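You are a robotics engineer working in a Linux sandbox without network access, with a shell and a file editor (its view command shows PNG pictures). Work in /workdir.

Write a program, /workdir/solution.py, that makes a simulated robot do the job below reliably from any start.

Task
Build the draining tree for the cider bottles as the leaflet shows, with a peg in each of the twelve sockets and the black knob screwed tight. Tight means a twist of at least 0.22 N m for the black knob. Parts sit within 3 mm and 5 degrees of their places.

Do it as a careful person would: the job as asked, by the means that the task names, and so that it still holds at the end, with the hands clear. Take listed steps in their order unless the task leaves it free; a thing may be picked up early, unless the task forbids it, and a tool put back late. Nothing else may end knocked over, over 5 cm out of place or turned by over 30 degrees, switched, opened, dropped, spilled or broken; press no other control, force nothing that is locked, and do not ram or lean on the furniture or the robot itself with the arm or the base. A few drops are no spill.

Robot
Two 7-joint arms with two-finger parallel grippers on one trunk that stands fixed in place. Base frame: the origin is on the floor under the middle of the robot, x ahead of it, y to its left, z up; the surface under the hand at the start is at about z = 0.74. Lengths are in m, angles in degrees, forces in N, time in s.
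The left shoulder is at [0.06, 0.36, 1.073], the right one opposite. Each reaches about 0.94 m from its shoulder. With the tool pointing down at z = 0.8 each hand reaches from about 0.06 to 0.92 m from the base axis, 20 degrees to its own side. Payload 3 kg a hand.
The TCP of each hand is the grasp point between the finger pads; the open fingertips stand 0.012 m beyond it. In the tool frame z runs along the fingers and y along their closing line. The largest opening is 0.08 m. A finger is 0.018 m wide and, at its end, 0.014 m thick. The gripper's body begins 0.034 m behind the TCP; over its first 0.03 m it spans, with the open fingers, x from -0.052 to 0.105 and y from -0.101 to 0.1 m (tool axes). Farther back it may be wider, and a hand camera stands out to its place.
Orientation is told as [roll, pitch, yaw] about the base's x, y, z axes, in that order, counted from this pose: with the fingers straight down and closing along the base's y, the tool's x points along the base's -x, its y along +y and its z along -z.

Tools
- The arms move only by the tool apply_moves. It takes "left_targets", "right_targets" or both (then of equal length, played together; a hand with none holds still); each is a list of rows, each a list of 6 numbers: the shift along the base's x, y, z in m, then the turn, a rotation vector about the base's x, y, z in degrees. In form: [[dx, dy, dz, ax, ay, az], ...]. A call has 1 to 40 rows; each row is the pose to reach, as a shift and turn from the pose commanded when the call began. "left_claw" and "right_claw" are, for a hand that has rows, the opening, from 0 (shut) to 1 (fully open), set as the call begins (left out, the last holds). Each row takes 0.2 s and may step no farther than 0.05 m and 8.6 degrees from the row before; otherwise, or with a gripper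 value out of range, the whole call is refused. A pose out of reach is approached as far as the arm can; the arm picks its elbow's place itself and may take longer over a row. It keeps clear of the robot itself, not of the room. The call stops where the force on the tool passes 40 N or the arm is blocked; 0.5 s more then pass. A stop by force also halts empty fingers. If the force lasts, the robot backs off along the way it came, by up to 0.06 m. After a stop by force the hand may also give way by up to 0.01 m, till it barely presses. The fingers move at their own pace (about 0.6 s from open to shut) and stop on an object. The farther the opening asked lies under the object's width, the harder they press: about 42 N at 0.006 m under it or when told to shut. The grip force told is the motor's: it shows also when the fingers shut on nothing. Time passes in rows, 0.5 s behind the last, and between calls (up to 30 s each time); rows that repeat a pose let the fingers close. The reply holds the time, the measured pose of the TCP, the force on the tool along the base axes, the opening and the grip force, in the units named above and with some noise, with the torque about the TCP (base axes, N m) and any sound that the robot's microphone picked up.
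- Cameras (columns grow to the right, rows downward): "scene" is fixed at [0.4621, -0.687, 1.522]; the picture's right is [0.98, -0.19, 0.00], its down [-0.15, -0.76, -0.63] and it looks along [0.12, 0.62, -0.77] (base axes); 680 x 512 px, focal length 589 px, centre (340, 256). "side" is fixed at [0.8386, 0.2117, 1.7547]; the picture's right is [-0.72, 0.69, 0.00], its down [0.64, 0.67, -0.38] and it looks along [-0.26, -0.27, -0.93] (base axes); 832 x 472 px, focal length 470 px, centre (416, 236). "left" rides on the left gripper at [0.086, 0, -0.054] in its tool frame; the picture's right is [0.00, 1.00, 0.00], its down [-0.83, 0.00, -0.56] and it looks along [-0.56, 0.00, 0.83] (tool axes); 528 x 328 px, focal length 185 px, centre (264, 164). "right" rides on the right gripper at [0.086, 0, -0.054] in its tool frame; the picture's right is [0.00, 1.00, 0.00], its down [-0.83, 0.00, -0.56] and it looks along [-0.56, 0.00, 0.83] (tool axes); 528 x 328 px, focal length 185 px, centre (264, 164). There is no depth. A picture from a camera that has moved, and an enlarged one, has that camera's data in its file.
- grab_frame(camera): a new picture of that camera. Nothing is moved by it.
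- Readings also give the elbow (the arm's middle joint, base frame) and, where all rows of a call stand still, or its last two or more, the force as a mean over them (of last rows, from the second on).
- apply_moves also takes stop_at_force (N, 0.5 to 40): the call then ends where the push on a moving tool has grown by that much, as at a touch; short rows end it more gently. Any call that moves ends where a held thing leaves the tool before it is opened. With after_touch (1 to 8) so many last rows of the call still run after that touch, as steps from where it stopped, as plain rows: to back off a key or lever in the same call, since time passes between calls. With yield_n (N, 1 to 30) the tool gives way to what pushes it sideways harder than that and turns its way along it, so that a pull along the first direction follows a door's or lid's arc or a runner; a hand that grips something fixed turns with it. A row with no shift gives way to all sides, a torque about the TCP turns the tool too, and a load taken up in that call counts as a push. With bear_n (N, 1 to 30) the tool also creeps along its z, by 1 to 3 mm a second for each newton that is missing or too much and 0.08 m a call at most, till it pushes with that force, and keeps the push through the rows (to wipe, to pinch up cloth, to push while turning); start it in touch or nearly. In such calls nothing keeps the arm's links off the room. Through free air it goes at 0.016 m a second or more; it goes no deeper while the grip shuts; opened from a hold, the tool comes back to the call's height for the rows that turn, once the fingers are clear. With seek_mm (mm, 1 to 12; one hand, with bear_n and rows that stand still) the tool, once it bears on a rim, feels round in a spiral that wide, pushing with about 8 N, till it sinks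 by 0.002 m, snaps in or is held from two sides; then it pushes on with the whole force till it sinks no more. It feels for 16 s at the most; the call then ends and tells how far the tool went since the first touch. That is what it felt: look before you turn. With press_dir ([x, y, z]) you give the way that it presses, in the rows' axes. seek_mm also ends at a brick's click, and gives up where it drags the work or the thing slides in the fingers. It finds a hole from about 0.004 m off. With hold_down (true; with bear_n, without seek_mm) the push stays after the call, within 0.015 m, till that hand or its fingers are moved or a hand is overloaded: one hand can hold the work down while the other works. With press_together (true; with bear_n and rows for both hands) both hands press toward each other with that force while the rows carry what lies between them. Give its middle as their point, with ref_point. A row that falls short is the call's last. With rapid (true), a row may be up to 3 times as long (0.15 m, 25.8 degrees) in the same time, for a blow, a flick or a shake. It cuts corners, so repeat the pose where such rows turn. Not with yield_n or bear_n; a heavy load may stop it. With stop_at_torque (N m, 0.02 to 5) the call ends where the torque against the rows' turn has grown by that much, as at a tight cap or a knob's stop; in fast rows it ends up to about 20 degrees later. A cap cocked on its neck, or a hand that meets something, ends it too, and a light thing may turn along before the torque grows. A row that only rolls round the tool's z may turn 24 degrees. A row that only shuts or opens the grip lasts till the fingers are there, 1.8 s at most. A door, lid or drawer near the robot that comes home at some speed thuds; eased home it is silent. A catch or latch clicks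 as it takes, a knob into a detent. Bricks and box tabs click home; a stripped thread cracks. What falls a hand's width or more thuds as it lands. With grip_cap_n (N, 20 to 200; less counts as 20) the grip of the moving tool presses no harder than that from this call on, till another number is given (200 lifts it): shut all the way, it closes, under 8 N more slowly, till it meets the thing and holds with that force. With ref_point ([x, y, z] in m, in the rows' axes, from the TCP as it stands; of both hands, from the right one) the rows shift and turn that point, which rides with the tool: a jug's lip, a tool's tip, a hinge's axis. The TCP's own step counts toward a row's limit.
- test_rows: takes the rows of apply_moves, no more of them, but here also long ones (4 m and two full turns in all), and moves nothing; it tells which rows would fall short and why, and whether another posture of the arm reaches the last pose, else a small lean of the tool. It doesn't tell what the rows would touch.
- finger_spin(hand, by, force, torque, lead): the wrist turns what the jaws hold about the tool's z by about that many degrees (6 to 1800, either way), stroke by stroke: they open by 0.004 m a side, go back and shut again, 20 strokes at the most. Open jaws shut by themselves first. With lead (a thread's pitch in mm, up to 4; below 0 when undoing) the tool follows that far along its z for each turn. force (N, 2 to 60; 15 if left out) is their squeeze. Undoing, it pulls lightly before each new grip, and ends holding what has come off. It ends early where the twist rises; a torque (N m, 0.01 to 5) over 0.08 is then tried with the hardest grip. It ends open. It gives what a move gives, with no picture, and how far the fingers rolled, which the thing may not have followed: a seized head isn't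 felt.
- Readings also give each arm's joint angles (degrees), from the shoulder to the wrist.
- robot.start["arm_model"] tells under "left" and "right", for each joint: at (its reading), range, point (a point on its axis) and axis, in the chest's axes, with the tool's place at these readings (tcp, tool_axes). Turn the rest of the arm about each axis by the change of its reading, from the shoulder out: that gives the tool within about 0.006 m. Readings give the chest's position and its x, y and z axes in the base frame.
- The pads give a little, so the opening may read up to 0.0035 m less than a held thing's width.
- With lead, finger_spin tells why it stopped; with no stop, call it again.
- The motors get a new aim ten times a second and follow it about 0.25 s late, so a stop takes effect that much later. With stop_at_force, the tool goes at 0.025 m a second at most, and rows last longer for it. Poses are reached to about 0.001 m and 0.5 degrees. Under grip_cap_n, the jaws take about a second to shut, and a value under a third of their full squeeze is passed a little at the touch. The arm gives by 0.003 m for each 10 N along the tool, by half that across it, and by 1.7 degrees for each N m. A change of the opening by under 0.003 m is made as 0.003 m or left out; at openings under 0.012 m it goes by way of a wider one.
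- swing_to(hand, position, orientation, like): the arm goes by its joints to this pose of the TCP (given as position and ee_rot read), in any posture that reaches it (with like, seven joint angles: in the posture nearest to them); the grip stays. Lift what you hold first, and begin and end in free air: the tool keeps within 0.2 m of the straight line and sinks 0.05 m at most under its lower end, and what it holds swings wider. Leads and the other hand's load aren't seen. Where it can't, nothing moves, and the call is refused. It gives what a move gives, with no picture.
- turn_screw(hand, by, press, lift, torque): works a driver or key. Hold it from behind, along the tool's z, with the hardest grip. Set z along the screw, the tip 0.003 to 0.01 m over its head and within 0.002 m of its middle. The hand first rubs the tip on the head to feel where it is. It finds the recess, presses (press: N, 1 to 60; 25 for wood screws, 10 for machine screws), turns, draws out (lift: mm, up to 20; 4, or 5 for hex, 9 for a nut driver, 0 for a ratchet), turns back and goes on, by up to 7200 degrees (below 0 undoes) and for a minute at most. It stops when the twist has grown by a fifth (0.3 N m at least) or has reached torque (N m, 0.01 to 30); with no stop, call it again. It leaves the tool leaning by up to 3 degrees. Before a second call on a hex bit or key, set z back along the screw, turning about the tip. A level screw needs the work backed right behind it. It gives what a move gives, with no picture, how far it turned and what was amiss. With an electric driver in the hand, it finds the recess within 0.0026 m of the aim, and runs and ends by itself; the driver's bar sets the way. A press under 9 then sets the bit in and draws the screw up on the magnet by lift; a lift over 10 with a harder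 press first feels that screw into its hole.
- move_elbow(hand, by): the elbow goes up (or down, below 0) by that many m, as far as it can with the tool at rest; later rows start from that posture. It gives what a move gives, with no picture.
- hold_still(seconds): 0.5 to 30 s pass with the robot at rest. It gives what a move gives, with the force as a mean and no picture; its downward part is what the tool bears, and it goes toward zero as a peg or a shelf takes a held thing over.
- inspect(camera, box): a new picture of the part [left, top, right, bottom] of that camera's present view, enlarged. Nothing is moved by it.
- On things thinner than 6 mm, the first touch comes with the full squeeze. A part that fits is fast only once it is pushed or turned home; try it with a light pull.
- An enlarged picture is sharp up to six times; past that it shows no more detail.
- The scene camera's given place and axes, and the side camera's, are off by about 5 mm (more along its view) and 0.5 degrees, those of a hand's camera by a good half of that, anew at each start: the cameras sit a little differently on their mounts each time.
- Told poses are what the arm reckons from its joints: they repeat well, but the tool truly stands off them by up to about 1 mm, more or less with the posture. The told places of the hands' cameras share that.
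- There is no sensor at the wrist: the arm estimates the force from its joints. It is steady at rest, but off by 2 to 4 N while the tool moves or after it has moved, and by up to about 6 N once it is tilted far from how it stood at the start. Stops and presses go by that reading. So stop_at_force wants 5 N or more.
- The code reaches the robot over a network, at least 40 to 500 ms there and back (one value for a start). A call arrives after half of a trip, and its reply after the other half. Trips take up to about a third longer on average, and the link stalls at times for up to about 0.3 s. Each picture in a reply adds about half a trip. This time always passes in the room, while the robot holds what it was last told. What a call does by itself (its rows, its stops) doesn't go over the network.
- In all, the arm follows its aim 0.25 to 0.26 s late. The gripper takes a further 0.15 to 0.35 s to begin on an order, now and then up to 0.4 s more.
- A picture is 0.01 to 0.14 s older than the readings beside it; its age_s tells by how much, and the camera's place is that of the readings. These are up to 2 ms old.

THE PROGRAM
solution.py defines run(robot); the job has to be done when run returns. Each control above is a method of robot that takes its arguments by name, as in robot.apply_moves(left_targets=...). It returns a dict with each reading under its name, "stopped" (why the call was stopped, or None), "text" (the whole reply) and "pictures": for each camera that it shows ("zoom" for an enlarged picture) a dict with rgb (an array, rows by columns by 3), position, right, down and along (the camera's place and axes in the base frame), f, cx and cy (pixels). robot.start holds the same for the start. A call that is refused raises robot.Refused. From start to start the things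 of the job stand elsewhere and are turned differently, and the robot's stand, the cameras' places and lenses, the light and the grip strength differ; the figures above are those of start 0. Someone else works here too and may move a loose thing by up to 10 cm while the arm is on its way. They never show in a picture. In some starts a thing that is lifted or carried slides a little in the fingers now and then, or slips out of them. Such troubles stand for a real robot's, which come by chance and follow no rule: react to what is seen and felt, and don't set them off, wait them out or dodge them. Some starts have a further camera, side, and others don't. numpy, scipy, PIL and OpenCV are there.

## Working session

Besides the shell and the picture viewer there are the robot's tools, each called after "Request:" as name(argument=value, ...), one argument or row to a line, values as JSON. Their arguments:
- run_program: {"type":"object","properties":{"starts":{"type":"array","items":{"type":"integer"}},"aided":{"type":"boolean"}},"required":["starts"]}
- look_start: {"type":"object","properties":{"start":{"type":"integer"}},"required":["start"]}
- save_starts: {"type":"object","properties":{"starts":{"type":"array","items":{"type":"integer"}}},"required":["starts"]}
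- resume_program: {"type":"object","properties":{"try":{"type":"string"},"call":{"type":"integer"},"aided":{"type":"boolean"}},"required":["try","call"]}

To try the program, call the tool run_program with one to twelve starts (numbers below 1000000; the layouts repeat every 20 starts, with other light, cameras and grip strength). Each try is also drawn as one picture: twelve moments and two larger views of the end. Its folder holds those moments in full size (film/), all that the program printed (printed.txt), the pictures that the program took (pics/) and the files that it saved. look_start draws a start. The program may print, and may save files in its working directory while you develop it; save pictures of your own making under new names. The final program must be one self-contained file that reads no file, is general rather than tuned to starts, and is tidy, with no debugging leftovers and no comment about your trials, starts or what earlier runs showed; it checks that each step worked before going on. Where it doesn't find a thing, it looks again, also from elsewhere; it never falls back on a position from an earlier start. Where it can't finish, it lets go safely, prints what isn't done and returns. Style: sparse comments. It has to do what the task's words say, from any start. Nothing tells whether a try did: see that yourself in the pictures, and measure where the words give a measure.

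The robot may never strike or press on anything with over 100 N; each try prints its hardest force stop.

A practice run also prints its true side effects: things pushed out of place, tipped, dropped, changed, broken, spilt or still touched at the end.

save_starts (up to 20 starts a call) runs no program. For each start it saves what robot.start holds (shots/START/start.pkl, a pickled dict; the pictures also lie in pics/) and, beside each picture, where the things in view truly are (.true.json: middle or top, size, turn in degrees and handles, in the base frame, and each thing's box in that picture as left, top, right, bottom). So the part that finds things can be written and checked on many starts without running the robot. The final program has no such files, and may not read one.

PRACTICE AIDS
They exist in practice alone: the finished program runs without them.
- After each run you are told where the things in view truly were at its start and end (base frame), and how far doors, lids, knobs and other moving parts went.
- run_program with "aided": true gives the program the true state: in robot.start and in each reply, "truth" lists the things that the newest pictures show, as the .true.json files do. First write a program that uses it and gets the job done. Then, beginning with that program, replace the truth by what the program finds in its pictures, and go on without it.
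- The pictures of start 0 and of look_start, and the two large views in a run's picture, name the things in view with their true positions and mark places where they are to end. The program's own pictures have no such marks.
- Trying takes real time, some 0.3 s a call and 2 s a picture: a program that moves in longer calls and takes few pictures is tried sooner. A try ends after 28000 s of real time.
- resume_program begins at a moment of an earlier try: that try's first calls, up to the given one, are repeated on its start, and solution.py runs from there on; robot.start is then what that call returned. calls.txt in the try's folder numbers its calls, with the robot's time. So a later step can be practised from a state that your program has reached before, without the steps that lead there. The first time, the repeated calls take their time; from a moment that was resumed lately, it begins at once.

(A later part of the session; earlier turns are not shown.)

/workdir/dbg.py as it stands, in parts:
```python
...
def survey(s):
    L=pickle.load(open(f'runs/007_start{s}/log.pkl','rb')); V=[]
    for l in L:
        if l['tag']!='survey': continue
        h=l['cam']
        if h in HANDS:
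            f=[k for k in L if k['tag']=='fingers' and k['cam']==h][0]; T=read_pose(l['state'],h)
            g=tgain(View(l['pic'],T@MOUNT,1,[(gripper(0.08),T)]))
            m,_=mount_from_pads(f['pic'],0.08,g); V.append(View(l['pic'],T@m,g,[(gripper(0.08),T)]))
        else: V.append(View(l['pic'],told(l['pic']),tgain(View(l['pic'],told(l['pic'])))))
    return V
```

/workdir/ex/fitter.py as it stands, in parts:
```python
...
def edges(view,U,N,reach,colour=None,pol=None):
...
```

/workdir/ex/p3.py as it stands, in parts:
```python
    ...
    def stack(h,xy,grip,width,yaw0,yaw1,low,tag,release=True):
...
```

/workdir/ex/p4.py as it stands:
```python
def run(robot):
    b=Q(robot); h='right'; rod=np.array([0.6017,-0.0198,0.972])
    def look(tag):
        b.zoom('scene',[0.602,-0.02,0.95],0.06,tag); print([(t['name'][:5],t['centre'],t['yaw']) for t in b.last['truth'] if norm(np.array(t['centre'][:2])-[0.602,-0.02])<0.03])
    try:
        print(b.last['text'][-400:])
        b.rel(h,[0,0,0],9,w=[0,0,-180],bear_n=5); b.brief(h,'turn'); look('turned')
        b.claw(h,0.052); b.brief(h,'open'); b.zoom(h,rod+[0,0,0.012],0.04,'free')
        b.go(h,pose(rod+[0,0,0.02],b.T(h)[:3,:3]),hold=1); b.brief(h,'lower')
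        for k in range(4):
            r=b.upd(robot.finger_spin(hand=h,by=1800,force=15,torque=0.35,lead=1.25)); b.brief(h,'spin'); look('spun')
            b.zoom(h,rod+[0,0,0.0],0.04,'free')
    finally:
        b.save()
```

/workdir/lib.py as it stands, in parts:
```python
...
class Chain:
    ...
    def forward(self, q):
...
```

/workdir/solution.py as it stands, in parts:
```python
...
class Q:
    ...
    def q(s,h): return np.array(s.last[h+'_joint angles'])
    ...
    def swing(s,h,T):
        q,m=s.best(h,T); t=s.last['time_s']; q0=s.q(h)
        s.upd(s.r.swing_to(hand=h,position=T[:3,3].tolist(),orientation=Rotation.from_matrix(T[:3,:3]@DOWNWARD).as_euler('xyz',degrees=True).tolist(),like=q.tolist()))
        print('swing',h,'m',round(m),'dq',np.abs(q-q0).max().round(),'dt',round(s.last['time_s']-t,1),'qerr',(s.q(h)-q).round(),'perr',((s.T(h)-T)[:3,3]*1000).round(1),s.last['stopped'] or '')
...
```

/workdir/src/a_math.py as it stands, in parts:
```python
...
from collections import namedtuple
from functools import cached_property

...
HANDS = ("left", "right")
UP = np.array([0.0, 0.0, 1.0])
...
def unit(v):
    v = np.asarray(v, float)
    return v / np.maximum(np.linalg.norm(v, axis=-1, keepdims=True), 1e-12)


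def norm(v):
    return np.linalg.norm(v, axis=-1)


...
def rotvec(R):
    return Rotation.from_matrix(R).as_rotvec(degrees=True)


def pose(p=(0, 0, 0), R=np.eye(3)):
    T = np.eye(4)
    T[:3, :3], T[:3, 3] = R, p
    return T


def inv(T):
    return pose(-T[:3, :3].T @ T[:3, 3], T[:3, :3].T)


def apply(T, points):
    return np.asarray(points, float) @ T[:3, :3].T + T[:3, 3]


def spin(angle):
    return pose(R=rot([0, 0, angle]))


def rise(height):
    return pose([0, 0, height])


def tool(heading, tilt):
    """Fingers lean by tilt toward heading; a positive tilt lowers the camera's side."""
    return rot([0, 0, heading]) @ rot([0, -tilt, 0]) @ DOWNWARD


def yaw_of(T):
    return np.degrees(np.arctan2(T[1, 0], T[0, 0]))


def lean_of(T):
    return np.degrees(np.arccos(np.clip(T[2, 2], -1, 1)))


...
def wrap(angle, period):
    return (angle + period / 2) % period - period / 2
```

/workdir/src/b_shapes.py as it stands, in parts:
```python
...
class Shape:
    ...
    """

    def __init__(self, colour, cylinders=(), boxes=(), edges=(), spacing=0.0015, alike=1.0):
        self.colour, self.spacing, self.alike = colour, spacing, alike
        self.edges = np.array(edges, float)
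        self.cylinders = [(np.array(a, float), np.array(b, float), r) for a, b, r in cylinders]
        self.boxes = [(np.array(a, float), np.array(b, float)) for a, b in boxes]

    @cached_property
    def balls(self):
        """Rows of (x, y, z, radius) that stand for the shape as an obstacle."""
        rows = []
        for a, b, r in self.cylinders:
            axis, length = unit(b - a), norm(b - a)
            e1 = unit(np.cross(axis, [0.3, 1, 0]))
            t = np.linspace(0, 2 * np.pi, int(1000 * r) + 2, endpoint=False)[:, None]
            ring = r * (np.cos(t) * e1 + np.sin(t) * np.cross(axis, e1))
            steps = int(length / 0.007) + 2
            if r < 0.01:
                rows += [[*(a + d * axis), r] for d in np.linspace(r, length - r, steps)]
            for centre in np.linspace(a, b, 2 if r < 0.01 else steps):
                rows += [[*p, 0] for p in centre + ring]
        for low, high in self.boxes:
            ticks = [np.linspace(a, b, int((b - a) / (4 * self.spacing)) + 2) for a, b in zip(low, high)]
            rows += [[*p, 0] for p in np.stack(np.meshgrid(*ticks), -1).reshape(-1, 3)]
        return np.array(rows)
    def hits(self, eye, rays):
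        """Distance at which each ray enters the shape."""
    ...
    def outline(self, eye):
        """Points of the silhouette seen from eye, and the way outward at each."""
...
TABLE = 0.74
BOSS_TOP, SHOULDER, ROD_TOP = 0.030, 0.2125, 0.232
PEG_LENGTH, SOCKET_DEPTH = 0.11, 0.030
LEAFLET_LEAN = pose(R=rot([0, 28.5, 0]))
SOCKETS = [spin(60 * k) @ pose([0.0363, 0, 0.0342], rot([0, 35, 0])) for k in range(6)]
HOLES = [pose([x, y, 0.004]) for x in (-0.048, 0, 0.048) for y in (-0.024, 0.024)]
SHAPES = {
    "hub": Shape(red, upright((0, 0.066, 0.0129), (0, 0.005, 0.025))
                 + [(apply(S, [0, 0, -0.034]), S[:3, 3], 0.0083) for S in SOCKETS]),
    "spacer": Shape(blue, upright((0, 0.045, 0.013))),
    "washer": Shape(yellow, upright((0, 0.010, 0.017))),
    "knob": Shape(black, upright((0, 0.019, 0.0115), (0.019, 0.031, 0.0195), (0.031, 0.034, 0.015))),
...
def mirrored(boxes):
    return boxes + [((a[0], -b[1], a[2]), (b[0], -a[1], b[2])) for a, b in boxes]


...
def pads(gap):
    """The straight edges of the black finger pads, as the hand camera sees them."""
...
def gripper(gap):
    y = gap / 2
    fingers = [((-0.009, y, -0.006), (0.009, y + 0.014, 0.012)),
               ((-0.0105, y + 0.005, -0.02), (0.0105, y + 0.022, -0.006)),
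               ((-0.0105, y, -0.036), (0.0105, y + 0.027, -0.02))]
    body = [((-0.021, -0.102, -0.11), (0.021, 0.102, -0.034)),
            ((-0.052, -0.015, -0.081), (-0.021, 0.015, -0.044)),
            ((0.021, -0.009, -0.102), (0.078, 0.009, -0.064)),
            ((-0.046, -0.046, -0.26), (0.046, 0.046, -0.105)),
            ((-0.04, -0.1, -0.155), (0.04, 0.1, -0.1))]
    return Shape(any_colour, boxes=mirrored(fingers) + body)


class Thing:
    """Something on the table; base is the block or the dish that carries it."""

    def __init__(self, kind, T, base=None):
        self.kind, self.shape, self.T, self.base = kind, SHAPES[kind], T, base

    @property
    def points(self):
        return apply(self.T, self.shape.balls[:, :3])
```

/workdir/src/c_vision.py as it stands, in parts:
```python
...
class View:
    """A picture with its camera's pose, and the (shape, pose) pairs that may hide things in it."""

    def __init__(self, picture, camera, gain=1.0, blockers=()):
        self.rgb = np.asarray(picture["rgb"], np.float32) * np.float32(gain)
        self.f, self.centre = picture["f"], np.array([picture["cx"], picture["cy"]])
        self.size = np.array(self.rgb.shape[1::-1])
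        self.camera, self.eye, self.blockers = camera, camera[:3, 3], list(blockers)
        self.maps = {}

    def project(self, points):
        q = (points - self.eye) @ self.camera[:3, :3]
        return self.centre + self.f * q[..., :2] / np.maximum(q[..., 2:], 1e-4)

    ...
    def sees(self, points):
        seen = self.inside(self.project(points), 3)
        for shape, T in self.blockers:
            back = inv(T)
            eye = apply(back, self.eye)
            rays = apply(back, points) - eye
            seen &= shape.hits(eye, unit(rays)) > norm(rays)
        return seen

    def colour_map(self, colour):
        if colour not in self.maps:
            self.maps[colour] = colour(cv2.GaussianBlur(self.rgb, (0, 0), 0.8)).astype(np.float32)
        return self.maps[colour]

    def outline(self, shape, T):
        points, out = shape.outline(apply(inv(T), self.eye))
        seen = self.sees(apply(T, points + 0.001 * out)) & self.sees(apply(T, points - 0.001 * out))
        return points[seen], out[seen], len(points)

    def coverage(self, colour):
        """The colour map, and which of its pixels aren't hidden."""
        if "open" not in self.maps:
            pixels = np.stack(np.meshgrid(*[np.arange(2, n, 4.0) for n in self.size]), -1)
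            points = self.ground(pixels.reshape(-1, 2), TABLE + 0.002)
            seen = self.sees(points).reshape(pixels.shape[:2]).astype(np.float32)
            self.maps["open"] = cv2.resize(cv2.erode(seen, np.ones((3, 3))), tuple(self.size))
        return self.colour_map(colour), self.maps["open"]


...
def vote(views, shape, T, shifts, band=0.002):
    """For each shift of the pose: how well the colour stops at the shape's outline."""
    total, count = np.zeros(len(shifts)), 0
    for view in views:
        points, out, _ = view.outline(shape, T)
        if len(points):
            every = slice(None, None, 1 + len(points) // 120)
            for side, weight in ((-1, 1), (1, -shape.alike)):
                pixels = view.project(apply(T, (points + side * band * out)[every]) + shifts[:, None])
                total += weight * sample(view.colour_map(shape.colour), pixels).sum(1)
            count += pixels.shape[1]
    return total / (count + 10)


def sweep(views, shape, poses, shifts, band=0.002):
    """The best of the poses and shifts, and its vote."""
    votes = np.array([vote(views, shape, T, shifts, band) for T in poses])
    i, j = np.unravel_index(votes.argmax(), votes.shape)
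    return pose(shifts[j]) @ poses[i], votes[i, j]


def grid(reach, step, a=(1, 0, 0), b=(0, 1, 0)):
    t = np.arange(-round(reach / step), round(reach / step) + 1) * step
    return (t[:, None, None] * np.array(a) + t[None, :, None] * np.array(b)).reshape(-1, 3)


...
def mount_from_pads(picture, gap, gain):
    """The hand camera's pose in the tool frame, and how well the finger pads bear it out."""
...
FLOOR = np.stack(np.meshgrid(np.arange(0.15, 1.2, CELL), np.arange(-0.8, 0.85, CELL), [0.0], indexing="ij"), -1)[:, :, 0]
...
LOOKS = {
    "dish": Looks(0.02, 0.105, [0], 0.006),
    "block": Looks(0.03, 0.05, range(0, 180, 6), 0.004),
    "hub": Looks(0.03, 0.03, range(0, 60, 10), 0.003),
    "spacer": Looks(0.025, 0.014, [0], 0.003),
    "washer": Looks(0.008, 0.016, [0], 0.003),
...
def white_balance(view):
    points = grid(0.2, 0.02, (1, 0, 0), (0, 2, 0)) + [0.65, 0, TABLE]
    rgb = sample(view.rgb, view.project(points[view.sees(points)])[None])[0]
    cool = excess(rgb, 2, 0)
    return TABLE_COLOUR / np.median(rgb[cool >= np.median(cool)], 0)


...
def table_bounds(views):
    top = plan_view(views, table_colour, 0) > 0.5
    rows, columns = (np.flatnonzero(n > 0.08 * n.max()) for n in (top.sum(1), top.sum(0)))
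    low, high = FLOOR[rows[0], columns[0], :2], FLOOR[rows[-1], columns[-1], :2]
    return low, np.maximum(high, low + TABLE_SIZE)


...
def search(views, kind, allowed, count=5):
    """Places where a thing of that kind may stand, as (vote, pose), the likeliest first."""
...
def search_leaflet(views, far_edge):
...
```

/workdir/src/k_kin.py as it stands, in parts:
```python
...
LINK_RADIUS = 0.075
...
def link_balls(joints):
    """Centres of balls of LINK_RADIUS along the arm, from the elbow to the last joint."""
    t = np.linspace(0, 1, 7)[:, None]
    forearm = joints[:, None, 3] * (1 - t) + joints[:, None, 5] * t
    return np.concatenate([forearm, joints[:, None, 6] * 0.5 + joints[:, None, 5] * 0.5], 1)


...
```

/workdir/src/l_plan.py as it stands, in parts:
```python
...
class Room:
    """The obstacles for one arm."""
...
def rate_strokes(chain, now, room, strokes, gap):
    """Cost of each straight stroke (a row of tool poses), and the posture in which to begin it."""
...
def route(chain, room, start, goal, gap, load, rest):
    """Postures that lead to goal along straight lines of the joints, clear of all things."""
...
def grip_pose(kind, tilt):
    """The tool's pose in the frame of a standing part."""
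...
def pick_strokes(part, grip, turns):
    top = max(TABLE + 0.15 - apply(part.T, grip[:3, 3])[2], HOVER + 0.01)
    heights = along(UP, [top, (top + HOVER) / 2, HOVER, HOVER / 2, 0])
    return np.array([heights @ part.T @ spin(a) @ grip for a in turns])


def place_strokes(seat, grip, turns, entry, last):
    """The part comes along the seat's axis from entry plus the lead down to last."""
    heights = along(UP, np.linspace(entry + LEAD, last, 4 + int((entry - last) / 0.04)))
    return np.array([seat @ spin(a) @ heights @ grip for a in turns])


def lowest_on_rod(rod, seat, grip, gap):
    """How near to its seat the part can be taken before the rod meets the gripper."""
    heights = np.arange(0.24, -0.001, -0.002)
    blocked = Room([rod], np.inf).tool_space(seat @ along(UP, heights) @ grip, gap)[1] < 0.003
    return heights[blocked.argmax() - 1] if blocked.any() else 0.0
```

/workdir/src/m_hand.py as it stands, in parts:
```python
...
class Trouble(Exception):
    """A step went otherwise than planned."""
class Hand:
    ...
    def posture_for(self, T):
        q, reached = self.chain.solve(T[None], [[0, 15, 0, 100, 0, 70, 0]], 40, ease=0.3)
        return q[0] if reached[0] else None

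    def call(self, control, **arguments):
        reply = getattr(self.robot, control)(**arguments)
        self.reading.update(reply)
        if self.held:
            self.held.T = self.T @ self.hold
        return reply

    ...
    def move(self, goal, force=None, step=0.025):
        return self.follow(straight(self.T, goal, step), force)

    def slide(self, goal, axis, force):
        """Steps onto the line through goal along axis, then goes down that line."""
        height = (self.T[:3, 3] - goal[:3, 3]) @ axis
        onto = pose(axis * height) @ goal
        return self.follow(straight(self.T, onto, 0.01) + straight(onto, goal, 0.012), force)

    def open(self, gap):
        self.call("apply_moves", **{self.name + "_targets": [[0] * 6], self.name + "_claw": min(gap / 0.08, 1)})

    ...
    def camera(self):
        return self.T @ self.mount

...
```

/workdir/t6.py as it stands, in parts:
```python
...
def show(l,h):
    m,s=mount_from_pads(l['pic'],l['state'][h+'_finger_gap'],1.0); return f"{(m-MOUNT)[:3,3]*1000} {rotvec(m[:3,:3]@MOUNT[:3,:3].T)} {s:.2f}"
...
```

```bash
cd /workdir; python3 - <<'E'
s=open('src/c_vision.py').read()
s=s.replace('''and the (shape, pose) pairs that may hide things in it.''','''and the bodies that may hide things in it.''')
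s=s.replace('''        for shape, T in self.blockers:
            back = inv(T)
            eye = apply(back, self.eye)
            rays = apply(back, points) - eye
            seen &= shape.hits(eye, unit(rays)) > norm(rays)
        return seen
''','''        rays, distance = unit(points - self.eye), norm(points - self.eye)
        for body in self.blockers:
            eye = apply(inv(body.T), self.eye)
            local = rays @ body.T[:3, :3]
            near = seen & (norm(np.cross(local, body.shape.middle - eye)) < body.shape.radius)
            if near.any():
                seen[near] = body.shape.hits(eye, local[near]) > distance[near]
        return seen

    def without(self, *things):
        view = copy(self)
        view.blockers = [b for b in self.blockers if not any(b is t for t in things)]
        return view
''')
s=s.replace('''        if "open" not in self.maps:
            pixels = np.stack(np.meshgrid(*[np.arange(2, n, 4.0) for n in self.size]), -1)
            points = self.ground(pixels.reshape(-1, 2), TABLE + 0.002)
            seen = self.sees(points).reshape(pixels.shape[:2]).astype(np.float32)
            self.maps["open"] = cv2.resize(cv2.erode(seen, np.ones((3, 3))), tuple(self.size))
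        return self.colour_map(colour), self.maps["open"]
''','''        pixels = np.stack(np.meshgrid(*[np.arange(2, n, 4.0) for n in self.size]), -1)
        seen = self.sees(self.ground(pixels.reshape(-1, 2), TABLE + 0.002))
        return self.colour_map(colour), cv2.resize(seen.reshape(pixels.shape[:2]).astype(np.float32), tuple(self.size))
''')
s=s.replace("        return points[seen], out[seen], len(points)\n","        return points[seen], out[seen]\n").replace("points, out, _ = view.outline","points, out = view.outline")
open('src/c_vision.py','w').write(s)
s=open('src/a_math.py').read()
s=s.replace("from functools","from copy import copy\nfrom functools")
open('src/a_math.py','w').write(s)
s=open('src/b_shapes.py').read()
s=s.replace('''    @cached_property
    def balls(self):''','''    @cached_property
    def middle(self):
        return (self.balls[:, :3].min(0) + self.balls[:, :3].max(0)) / 2

    @cached_property
    def radius(self):
        return (norm(self.balls[:, :3] - self.middle) + self.balls[:, 3]).max() + 0.001

    @cached_property
    def balls(self):''')
s=s.replace("boxes=mirrored(fingers) + body)","boxes=mirrored(fingers) + body, spacing=0.05)")
s=s.replace('''class Thing:''','''Body = namedtuple("Body", "shape T")


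class Thing:''')
open('src/b_shapes.py','w').write(s)
s=open('dbg.py').read()
s=s.replace("p,o,_=","p,o=").replace("[(gripper(0.08),T)]","[Body(gripper(0.08),T)]")
open('dbg.py','w').write(s)
E
cat > src/n_job.py <<'E'


# ---------------------------------------------------------------- the job

COUNTS = {"dish": 1, "block": 2, "hub": 2, "spacer": 1, "washer": 1, "knob": 1}
FOOTPRINT = {"dish": 0.125, "block": 0.055, "hub": 0.04}
LOOKOUTS = [(0.63, 0.26), (0.52, 0.12), (0.68, 0.42), (0.48, 0.4), (0.7, 0.15)]
TURNS = np.arange(0, 360, 15)
KNOB_TORQUE = 0.45
THREAD_START = 0.008

Plan = namedtuple("Plan", "cost hand part grip posture")
# pose of the part when home, height over it at which the part meets the rod or socket, what carries it,
# and the period of the turns about its axis that are as good (0 for any)
Seat = namedtuple("Seat", "T entry base period")


def level(T, z):
    return pose([T[0, 3], T[1, 3], z]) @ spin(yaw_of(T))


class Job:
    def __init__(self, robot):
        self.robot, self.reading = robot, dict(robot.start)
        self.hands = [Hand(robot, name, self.reading) for name in HANDS]
        self.things, self.stack = [], []
        self.dish = self.rod = self.bounds = None

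    # ---- what is where

    def loose(self, kind):
        return [t for t in self.things if t.kind == kind and not self.on_tree(t) and not self.in_hand(t)]

    def in_hand(self, thing):
        return any(hand.held is thing for hand in self.hands)

    def on_tree(self, thing):
        return thing.base is not None and (thing.base is self.dish or self.on_tree(thing.base))

    def carried(self, thing):
        """The thing and all that it carries."""
        return [thing] + [c for t in self.things if t.base is thing for c in self.carried(t)]

    def shift(self, thing, T):
        motion = T @ inv(thing.T)
        for t in self.carried(thing):
            t.T = motion @ t.T

    def room(self, hand):
        other = self.hands[hand is self.hands[0]]
        links = link_balls(other.chain.forward(other.q[None])[1])[0]
        grip = apply(other.T, [(0, y, z) for y in (-0.06, 0, 0.06) for z in (-0.05, -0.13)] + [(0.06, 0, -0.06)])
        balls = np.pad(np.vstack([links, grip]), ((0, 0), (0, 1)), constant_values=LINK_RADIUS)
        parked = np.abs(other.q - other.parking).max() < 20
        return Room([t for t in self.things if t is not hand.held], self.bounds[1][0], balls if parked else balls[:0])

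    # ---- looking

    def view(self, hand, points=None, margin=0.01):
        picture = hand.picture(points, margin)
        return View(picture, hand.camera(), hand.gain, [Body(gripper(hand.gap), hand.T)] + self.things)

    def calibrate(self, hand):
        """Finds the hand camera's colour cast and its true place on the gripper."""
        view = self.view(hand)
        hand.gain = white_balance(view)
        best = 0
        for gap in (0.08, 0.05, 0.025):
            hand.open(gap)
            picture = hand.picture(pads(hand.gap).edges[:, :2].reshape(-1, 3) @ hand.T[:3, :3].T + hand.T[:3, 3])
            mount, share = mount_from_pads(picture, hand.gap, hand.gain)
            if share > best:
                best, hand.mount = share, mount
            if best > 0.7:
                break
        if best < 0.4:
            raise Trouble(f"the {hand.name} camera doesn't show the fingers clearly")

    def settle(self, view, thing, reach=0.008):
        """Fits a thing that stands upright near its known pose. Tells whether it is there."""
        group = self.carried(thing)
        view = view.without(*group)
        hub = thing.kind == "hub"
        yaws = range(-12, 13, 4) if hub else range(-4, 5, 2) if thing.kind == "block" else [0]
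        T, _ = sweep([view], thing.shape, [thing.T @ spin(a) for a in yaws], grid(reach, 0.0015))
        sigma = [0.003, 0.003, 0.0007, 0.2, 0.2, 5 if len(yaws) > 1 else 1e-6]
        motion, share = fit([view], [(thing.shape, T)], sigma, T)
        if share > 0.45:
            self.shift(thing, level(motion @ T, thing.T[2, 3]))
        return share > 0.45

    def free_cells(self, ignored):
        low, high = self.bounds
        cells = ((FLOOR[..., :2] > low) & (FLOOR[..., :2] < high)).all(-1)
        for t in self.things:
            if t.kind in FOOTPRINT and t is not ignored and not self.in_hand(t):
                cells &= norm(FLOOR[..., :2] - t.T[:2, 3]) > FOOTPRINT[t.kind]
        return cells

    def spot(self, thing, views):
        """Searches the views, a dict by hand, for the thing and makes sure of it in a closer picture."""
        clear = {hand: view.without(*self.carried(thing)) for hand, view in views.items()}
        before = thing.T
        for score, T in search(list(clear.values()), thing.kind, self.free_cells(thing))[:3]:
            if score < 0.15:
                break
            self.shift(thing, T)
            for hand in sorted(clear, key=lambda h: norm(clear[h].eye - T[:3, 3])):
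                if clear[hand].sees(thing.points).mean() > 0.4:
                    if self.settle(self.view(hand, thing.points, 0.015), thing):
                        return True
        self.shift(thing, before)
        return False

    def lookout(self, hand, x, y):
        return hand.posture_for(pose([x, y * hand.side, 1.15], tool(0, -28)))

    def find(self, thing, first):
        """Looks for the thing from one place after another."""
        for x, y in LOOKOUTS:
            for hand in sorted(self.hands, key=lambda h: h is not first):
                posture = self.lookout(hand, x, y)
                if posture is not None:
                    self.go(hand, posture)
                    if self.spot(thing, {hand: self.view(hand)}):
                        return
        raise Trouble(f"the {thing.kind} is nowhere to be seen")

    def survey(self):
        for hand in self.hands:
            hand.move(pose([0, 0, max(SAFE_HEIGHT - hand.T[2, 3], 0)]) @ hand.T)
        for hand in sorted(self.hands, key=lambda h: h.side * h.T[1, 3]):
            hand.swing(self.lookout(hand, *LOOKOUTS[0]))
        for hand in self.hands:
            self.calibrate(hand)
        views = {hand: self.view(hand) for hand in self.hands}
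        self.bounds = table_bounds(list(views.values()))
        leaflet, score = search_leaflet(list(views.values()), self.bounds[1][0])
        found, missing = [Thing("leaflet", leaflet)] if score > 0.3 else [], []
        for kind, count in COUNTS.items():
            for _ in range(count):
                for view in views.values():
                    view.blockers += found
                self.things += found
                found = self.new_things(kind)
                if not self.spot(found[0], views):
                    missing.append(found[0])
        for thing in missing:
            self.find(thing, self.hands[0])

    def new_things(self, kind):
        thing = Thing(kind, pose([0, 0, -1]))
        extra = []
        if kind == "dish":
            self.dish, self.rod = thing, Thing("rod", thing.T, thing)
            extra = [self.rod]
        elif kind == "block":
            extra = [Thing("peg", thing.T @ hole, thing) for hole in HOLES]
        return [thing] + extra

    def notice_moves(self, hand):
        """Looks over the table for things that no longer stand where they did. Tells if there were any."""
        view, moved = self.view(hand), False
        for thing in [t for kind in COUNTS for t in self.loose(kind)]:
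            clear = view.without(*self.carried(thing))
            if clear.sees(thing.points).mean() > 0.7:
                band = LOOKS[thing.kind].band
                if sweep([clear], thing.shape, [thing.T], grid(0.006, 0.002), band)[1] < 0.25:
                    before = thing.T
                    moved |= self.spot(thing, {hand: view}) and norm((thing.T - before)[:3, 3]) > 0.008
        return moved

    def measure_hold(self, view, hand):
        """Finds how the held part sits in the fingers now."""
        part, tool_axes = hand.held, hand.T[:3, :3]
        view = view.without(part)
        T, _ = sweep([view], part.shape, [part.T], grid(0.012, 0.001, part.T[:3, 2], (0, 0, 0))[::25])
        sigma = [0.0015, 0.0004, 0.0015, 0.3, 1.5, 0.3]
        motion, share = fit([view], [(part.shape, T)], sigma, hand.T)
        if share < 0.4:
            raise Trouble(f"the {part.kind} doesn't sit in the fingers as it should")
        part.T = motion @ T
        hand.hold = inv(hand.T) @ part.T

    def measure_rod(self, view):
        bodies = [self.rod, self.dish] + self.stack[-2:]
        view = view.without(*bodies)
        top = self.dish.T @ rise(ROD_TOP)
        motion, share = fit([view], [(b.shape, b.T) for b in bodies], [0.002, 0.002, 0.0007, 0.2, 0.2, 0.3], top,
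                            (0.004, 0.003, 0.002, 0.001, 0.0006))
        if share > 0.4:
            self.shift(self.dish, pose([*(motion @ top - top)[:2, 3], 0]) @ self.dish.T)
        return share > 0.4

    # ---- moving

    def go(self, hand, posture):
        """Takes the hand to a posture, clear of all things and with the other hand out of the way."""
        other = self.hands[hand is self.hands[0]]
        if np.abs(other.q - other.parking).max() > 20:
            self.travel(other, other.parking)
        self.travel(hand, posture)

    def travel(self, hand, posture):
        load = None
        if hand.held:
            balls = hand.held.shape.balls[::3]
            load = np.column_stack([apply(hand.hold, balls[:, :3]), balls[:, 3]])
        way = route(hand.chain, self.room(hand), hand.q, posture, hand.gap, load, hand.rest)
        if way is None:
            raise Trouble("there is no free way for the arm")
        for stop in way:
            hand.swing(stop)

    def rate_seat(self, hand, room, kind, seat, grip, turns):
        """Costs and postures for bringing a part to its seat, and how far above it the part is let go."""
        gap = GRASPS[kind].width + CLEARANCE
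        last = 0.0 if kind == "peg" else lowest_on_rod(self.rod, seat.T, grip, gap)
        strokes = place_strokes(seat.T, grip, turns, seat.entry, last)
        cost, postures = rate_strokes(hand.chain, hand.q, room, strokes, gap)
        return cost + 15 * last + 10 * (last > 0.075), postures, last

    def plan(self, parts, seat):
        """The hand, part and grip that are best for both picking up and putting in."""
        kind, best = parts[0].kind, Plan(np.inf, *[None] * 4)
        gap = GRASPS[kind].width + CLEARANCE
        turns = TURNS if len(parts) < 3 else TURNS[::2]
        for tilt in GRASPS[kind].tilts:
            grip = grip_pose(kind, tilt)
            for hand in self.hands:
                base = abs(tilt) / 40 + 0.5 * (tilt < 0) + 0.3 * (np.abs(hand.q - hand.parking).max() < 20)
                if base > best.cost:
                    continue
                room = self.room(hand)
                place = base + self.rate_seat(hand, room, kind, seat, grip, TURNS)[0]
                if place.min() >= best.cost:
                    continue
                if seat.period:
                    place = np.array([place[wrap(TURNS - a, seat.period) == 0].min() for a in turns])
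                else:
                    place = place.min()
                for part in parts:
                    pick, postures = rate_strokes(hand.chain, hand.q, room, pick_strokes(part, grip, turns), gap)
                    total = pick + place - 0.1 * sum(p.base is part.base for p in parts)
                    k = total.argmin()
                    if total[k] < best.cost:
                        best = Plan(total[k], hand, part, spin(turns[k]) @ grip, postures[k])
        if best.hand is None:
            raise Trouble(f"no hand can take a {kind} to its place")
        return best

    # ---- picking up and putting in

    def check_grip(self, hand):
        part = hand.held
        if hand.gap < GRASPS[part.kind].width - 0.006:
            hand.held = None
            raise Trouble(f"the {part.kind} isn't in the fingers")

    def pick(self, plan):
        """Takes the planned part. Returns False if the plan is out of date."""
        hand, part, grip = plan.hand, plan.part, plan.grip
        self.go(hand, plan.posture)
        hand.open(GRASPS[part.kind].width + CLEARANCE)
        if self.notice_moves(hand):
            return False
        high = hand.T
        hand.move(rise(HOVER) @ part.T @ grip)
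        ground = part.base or part
        view = self.view(hand, np.vstack([part.points, ground.points]))
        if not self.settle(view, ground):
            hand.move(high)
            self.find(ground, hand)
            return False
        if not hand.slide(part.T @ grip, UP, 10):
            hand.move(high)
            raise Trouble(f"the fingers met something over the {part.kind}")
        hand.open(0)
        hold = inv(hand.T) @ part.T
        hand.held, hand.hold, part.base = part, pose([0, -hold[1, 3], 0]) @ hold, None
        self.check_grip(hand)
        hand.move(rise(high[2, 3] - hand.T[2, 3]) @ hand.T)
        self.check_grip(hand)
        return True

    def bring(self, hand, locate):
        """Takes the held part in front of its seat. Returns the seat, the tool's pose there and the last height."""
        part = hand.held
        for _ in range(4):
            seat, grip = locate(), inv(hand.hold)
            turns = np.arange(0, 360, seat.period or 15)
            cost, postures, last = self.rate_seat(hand, self.room(hand), part.kind, seat, grip, turns)
            if not np.isfinite(cost.min()):
                raise Trouble(f"the {part.kind} can't be brought to its place in this grip")
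            turn = spin(turns[cost.argmin()])
            self.go(hand, postures[cost.argmin()])
            self.check_grip(hand)
            target = seat.base.points if part.kind == "peg" else apply(self.dish.T, [[0, 0, ROD_TOP - 0.05]])
            view = self.view(hand, np.vstack([part.points, target] + [t.points for t in self.stack[-1:]]))
            self.measure_hold(view, hand)
            if not (self.settle(view, seat.base) if part.kind == "peg" else self.measure_rod(view)):
                self.find(self.dish, hand)
                continue
            seat = locate()
            return seat, seat.T @ turn @ inv(hand.hold), last
        raise Trouble("the place on the tree isn't seen clearly")

    def feed(self, hand, goal, axis, overshoot):
        """Pushes gently along axis to goal, feeling round where the part catches on an edge."""
        sideways = np.array([hand.T[:3, 1], np.cross(axis, hand.T[:3, 1])])
        rings = [r * np.array([np.cos(a), np.sin(a)]) for r, n in ((0, 1), (0.0013, 6), (0.0026, 8))
                 for a in np.arange(n) * 2 * np.pi / n]
        centre, deepest, tries = np.zeros(2), np.inf, 0
        while tries < len(rings):
            offset = centre + rings[tries]
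            hand.slide(pose(offset @ sideways - overshoot * axis) @ goal, axis, 10)
            left = (hand.T[:3, 3] - goal[:3, 3]) @ axis
            if left < 0.003:
                return left
            if left < deepest - 0.004:
                centre, deepest, tries = offset, left, 0
            tries += 1
            hand.move(pose(0.003 * axis) @ hand.T)
        raise Trouble(f"the {hand.held.kind} doesn't go in")

    def insert(self, hand, locate):
        part = hand.held
        seat, home, last = self.bring(hand, locate)
        axis = seat.T[:3, 2]
        if part.kind == "knob":
            last = THREAD_START
        hand.move(pose((seat.entry + 0.012) * axis) @ home)
        hand.slide(pose((seat.entry + 0.004) * axis) @ home, axis, None)
        self.feed(hand, pose(last * axis) @ home, axis, 0.005 if last < 0.001 or part.kind == "knob" else 0)
        self.check_grip(hand)
        hand.held = None
        part.T, part.base = home @ hand.hold, seat.base
        if part.kind == "knob":
            self.tighten(hand)
        hand.open(GRASPS[part.kind].width + CLEARANCE)
        hand.move(pose((seat.entry + LEAD) * axis) @ home)
        return part

    def tighten(self, hand):
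        for _ in range(6):
            reply = hand.call("finger_spin", hand=hand.name, by=1800, force=15, torque=KNOB_TORQUE, lead=1.25)
            if "torque" in (reply["stopped"] or ""):
                return
        raise Trouble("the knob doesn't come tight")

    def install(self, kind, locate):
        for _ in range(6):
            plan = self.plan(self.loose(kind), locate())
            if self.pick(plan):
                return plan.hand, self.insert(plan.hand, locate)
        raise Trouble(f"no {kind} could be taken")

    # ---- the leaflet's steps

    def thread(self, kind, staggered=False):
        height = BOSS_TOP + sum(HEIGHTS[t.kind] for t in self.stack)

        def locate():
            yaw = yaw_of(self.stack[0].T) + 30 if staggered else 0
            T = pose(self.dish.T[:3, 3] + height * UP) @ spin(yaw)
            return Seat(T, ROD_TOP - height, self.dish, 60 if staggered else 0)

        hand, part = self.install(kind, locate)
        part.T = level(part.T, TABLE + height)
        self.stack.append(part)
        return hand, part

    def add_pegs(self, hub):
        for socket in sorted(SOCKETS, key=lambda S: -(hub.T @ S)[0, 3]):
            self.install("peg", lambda: Seat(hub.T @ socket @ rise(-SOCKET_DEPTH), SOCKET_DEPTH, hub, 0))

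    def build(self):
        self.survey()
        _, lower = self.thread("hub")
        self.add_pegs(lower)
        self.thread("spacer")
        _, upper = self.thread("hub", staggered=True)
        self.thread("washer")
        self.thread("knob")
        self.add_pegs(upper)
        for hand in self.hands:
            self.travel(hand, hand.parking)


def run(robot):
    Job(robot).build()
E
python3 - <<'E'
s=open('/workdir/src/b_shapes.py').read()
s=s.replace("PEG_LENGTH, SOCKET_DEPTH = 0.11, 0.030\n",'PEG_LENGTH, SOCKET_DEPTH = 0.11, 0.030\nHEIGHTS = {"hub": 0.066, "spacer": 0.045, "washer": 0.010, "knob": 0.034}\n')
open('/workdir/src/b_shapes.py','w').write(s)
E
cat > src/z_debug.py <<'E'


# ---- debugging layer (not part of the final program)
import time as _time, pickle as _pickle, sys as _sys, traceback as _tb
np.set_printoptions(precision=1, suppress=True, linewidth=200)
_LOG = open('log.txt', 'w', buffering=1); _JOB = [None]; _N = [0]; _T0 = _time.time()
def _log(*a): print(f"[{_JOB[0].reading['time_s']:.0f}|{_JOB[0].ncalls}]" if _JOB[0] else '', *a, file=_LOG)
def _truth(T, shape):
    tr = _JOB[0].reading.get('truth') or []
    c = apply(T, shape.middle if shape is not SHAPES['dish'] and shape is not SHAPES['rod'] else [0, 0, 0.116])
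    if not tr: return ''
    t = min(tr, key=lambda t: norm(c - t['centre']))
    return f" truth{(c - t['centre']) * 1000}" + (f" dyaw {wrap(yaw_of(T) - t['yaw'], 60):.1f}" if 'hub' in t['name'] else '') if norm(c - t['centre']) < 0.02 else ''
_fit = fit
def fit(views, parts, sigma, frame, *a, **k):
    M, share = _fit(views, parts, sigma, frame, *a, **k)
    _N[0] += 1; names = '+'.join(next((n for n, s in SHAPES.items() if s is p[0]), 'pads') for p in parts)
    D = inv(frame) @ M @ frame; who = _sys._getframe(1).f_code.co_name
    _log(f"  fit#{_N[0]} {who} {names} share {share:.2f} d{D[:3, 3] * 1000} r{rotvec(D[:3, :3])} at{(M @ parts[0][1])[:3, 3] * 1000}" + _truth(M @ parts[0][1], parts[0][0]))
    v = views[0]; im = np.clip(v.rgb, 0, 255)[:, :, ::-1].astype(np.uint8).copy()
    for sh, T in parts:
        for u in v.project(apply(M @ T, v.outline(sh, M @ T)[0])): im[int(u[1]), int(u[0])] = (0, 255, 0)
    cv2.putText(im, f"{_N[0]} {who} {share:.2f}", (3, 14), 0, 0.5, (0, 255, 255), 1); cv2.imwrite(f'fit{_N[0]:03d}.jpg', im)
    return M, share
_call = Hand.call
def _hcall(self, control, **k):
    F0 = self.T
    r = _call(self, control, **k); _JOB[0].ncalls += 1
    extra = [l[:110] for l in r['text'].split('\n') if l.startswith(('heard', 'fingers rolled', 'strokes'))]
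    if r['stopped'] or extra: _log(f"  {self.name} {control} {(r['stopped'] or '')[:75]} {extra or ''} p{self.T[:3, 3] * 1000} gap {self.gap}")
    if control == 'swing_to' and np.abs(self.q - k['like']).max() > 12: _log('  posture off', self.q, k['like'])
    if k.get(self.name + '_claw') == 0: _log(f"  grip gap {self.gap}")
    return r
Hand.call = _hcall
def _wrap(cls, name, show=lambda a, r: ''):
    f = getattr(cls, name)
    def g(self, *a, **k):
        t = _time.process_time()
        try: r = f(self, *a, **k)
        except Trouble as e: _log(f"{name}: TROUBLE {e}"); raise
        s = show(a, r)
        if s is not None: _log(f"{name} {s} cpu {_time.process_time() - t:.1f}")
        return r
    setattr(cls, name, g)
_wrap(Job, 'plan', lambda a, p: f"{p.part.kind} {p.hand.name} cost {p.cost:.2f} lean {180 - lean_of(p.grip):.0f} at{p.part.T[:3, 3] * 1000} q{p.posture.round()}")
_wrap(Job, 'feed', lambda a, r: f"left {r * 1000:.1f} F{a[0].reading[a[0].name + '_ft_force']}")
_wrap(Job, 'bring', lambda a, r: f"last {r[2] * 1000:.0f} q{a[0].q.round()} gap {a[0].gap}")
_wrap(Job, 'find', lambda a, r: a[0].kind)
_wrap(Job, 'notice_moves', lambda a, r: 'MOVED' if r else None)
_wrap(Job, 'survey', lambda a, r: f"{_JOB[0].bounds} " + ' '.join(f"{t.kind}{t.T[:2, 3] * 1000}" for t in _JOB[0].things if t.kind != 'peg'))
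_wrap(Job, 'pick', lambda a, r: None if r else 'again')
_init = Job.__init__
def _jinit(self, robot): _init(self, robot); self.ncalls = 0; _JOB[0] = self
Job.__init__ = _jinit
_run = run
def run(robot):
    try: _run(robot)
    except Exception: _log(_tb.format_exc()); print(_tb.format_exc()[-300:])
    finally:
        _log(f"real {_time.time() - _T0:.0f} cpu {_time.process_time():.0f}")
        _pickle.dump([(t.kind, t.T) for t in _JOB[0].things], open('things.pkl', 'wb'))
E
cat > mk.sh <<'E'
#!/bin/bash
cd /workdir; cat src/[a-y]_*.py > lib.py; cp lib.py solution.py
if [ "$1" != final ]; then cat src/z_debug.py >> solution.py; fi
python3 -m py_compile solution.py
E
chmod +x mk.sh; ./mk.sh; python3 -m pyflakes lib.py 2>&1 | head
```

```text
python3.13: No module named pyflakes
```

Request:
run_program(
  starts=[0],
  aided=true,
)

```text
start 0: the program ran to its end; ended at 9 s after 7 calls; force stops 0; side effects: none; picture: runs/014_start0/film.png
truly, at the start (base frame, m): enamel drip dish middle [0.602, -0.02, 0.856], turned -72.0 degrees; six-socket hub middle [0.75, 0.197, 0.773], turned 104.0 degrees; tree peg middle [0.598, 0.29, 0.799], turned -111.0 degrees; tree peg middle [0.581, 0.245, 0.799], turned -111.0 degrees; tree peg middle [0.564, 0.2, 0.799], turned -111.0 degrees; tree peg middle [0.643, 0.273, 0.799], turned -111.0 degrees; tree peg middle [0.626, 0.228, 0.799], turned -111.0 degrees; tree peg middle [0.608, 0.183, 0.799], turned -111.0 degrees; six-socket hub middle [0.782, -0.366, 0.773], turned 152.0 degrees; tree peg middle [0.477, -0.2, 0.799], turned -96.0 degrees; tree peg middle [0.472, -0.248, 0.799], turned -96.0 degrees; tree peg middle [0.466, -0.295, 0.799], turned -96.0 degrees; tree peg middle [0.525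, -0.205, 0.799], turned -96.0 degrees; tree peg middle [0.519, -0.253, 0.799], turned -96.0 degrees; tree peg middle [0.514, -0.301, 0.799], turned -96.0 degrees; blue spacer middle [0.413, 0.372, 0.762], turned 160.0 degrees
truly, at the end (base frame, m): enamel drip dish middle [0.602, -0.02, 0.856], turned -72.0 degrees; six-socket hub middle [0.75, 0.197, 0.773], turned 104.0 degrees; tree peg middle [0.598, 0.29, 0.799], turned -111.0 degrees; tree peg middle [0.581, 0.245, 0.799], turned -111.0 degrees; tree peg middle [0.564, 0.2, 0.799], turned -111.0 degrees; tree peg middle [0.643, 0.273, 0.799], turned -111.0 degrees; tree peg middle [0.626, 0.228, 0.799], turned -111.0 degrees; tree peg middle [0.608, 0.183, 0.799], turned -111.0 degrees; six-socket hub middle [0.782, -0.366, 0.773], turned 152.0 degrees; tree peg middle [0.477, -0.2, 0.799], turned -96.0 degrees; tree peg middle [0.472, -0.248, 0.799], turned -96.0 degrees; tree peg middle [0.466, -0.295, 0.799], turned -96.0 degrees; tree peg middle [0.525, -0.205, 0.799], turned -96.0 degrees; tree peg middle [0.519, -0.253, 0.799], turned -96.0 degrees; tree peg middle [0.514, -0.301, 0.799], turned -96.0 degrees; blue spacer middle [0.413, 0.372, 0.762], turned 160.0 degrees
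thon3.13/functools.py", line 1025, in __get__
    val = self.func(instance)
  File "solution.py", line 138, in middle
    return (self.balls[:, :3].min(0) + self.balls[:, :3].max(0)) / 2
            ~~~~~~~~~~^^^^^^^
IndexError: too many indices for array: array is 1-dimensional, but 2 were indexed
```

```bash
cd /workdir; d=$(ls -d runs/* | tail -1); echo $d; cut -c1-200 $d/log.txt | head -70
```

```text
runs/014_start0
[8|7] Traceback (most recent call last):
  File "solution.py", line 1297, in run
    try: _run(robot)
         ~~~~^^^^^^^
  File "solution.py", line 1240, in run
    Job(robot).build()
    ~~~~~~~~~~~~~~~~^^
  File "solution.py", line 1227, in build
    self.survey()
    ~~~~~~~~~~~^^
  File "solution.py", line 1279, in g
    try: r = f(self, *a, **k)
             ~^^^^^^^^^^^^^^^
  File "solution.py", line 984, in survey
    self.calibrate(hand)
    ~~~~~~~~~~~~~~^^^^^^
  File "solution.py", line 920, in calibrate
    mount, share = mount_from_pads(picture, hand.gap, hand.gain)
                   ~~~~~~~~~~~~~~~^^^^^^^^^^^^^^^^^^^^^^^^^^^^^^
  File "solution.py", line 447, in mount_from_pads
    M, share = fit([view], [(pads(gap), T)], [0.003] * 3 + [0.2] * 3, MOUNT, (0.0015, 0.001, 0.0006, 0.0005))
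               ~~~^^^^^^^^^^^^^^^^^^^^^^^^^^^^^^^^^^^^^^^^^^^^^^^^^^^^^^^^^^^^^^^^^^^^^^^^^^^^^^^^^^^^^^^^^^^
  File "solution.py", line 1259, in fit
    _log(f"  fit#{_N[0]} {who} {names} share {share:.2f} d{D[:3, 3] * 1000} r{rotvec(D[:3, :3])} at{(M @ parts[0][1])[:3, 3] * 1000}" + _truth(M @ parts[0][1], parts[0][0]))
                                                                                                                                        ~~~~~~^^^^^^^^^^^^^^^^^^^^^^^^^^^^^^
  File "solution.py", line 1250, in _truth
    c = apply(T, shape.middle if shape is not SHAPES['dish'] and shape is not SHAPES['rod'] else [0, 0, 0.116])
                 ^^^^^^^^^^^^
    val = self.func(instance)
  File "solution.py", line 138, in middle
    return (self.balls[:, :3].min(0) + self.balls[:, :3].max(0)) / 2
            ~~~~~~~~~~^^^^^^^
IndexError: too many indices for array: array is 1-dimensional, but 2 were indexed

[8|7] real 6 cpu 1
```

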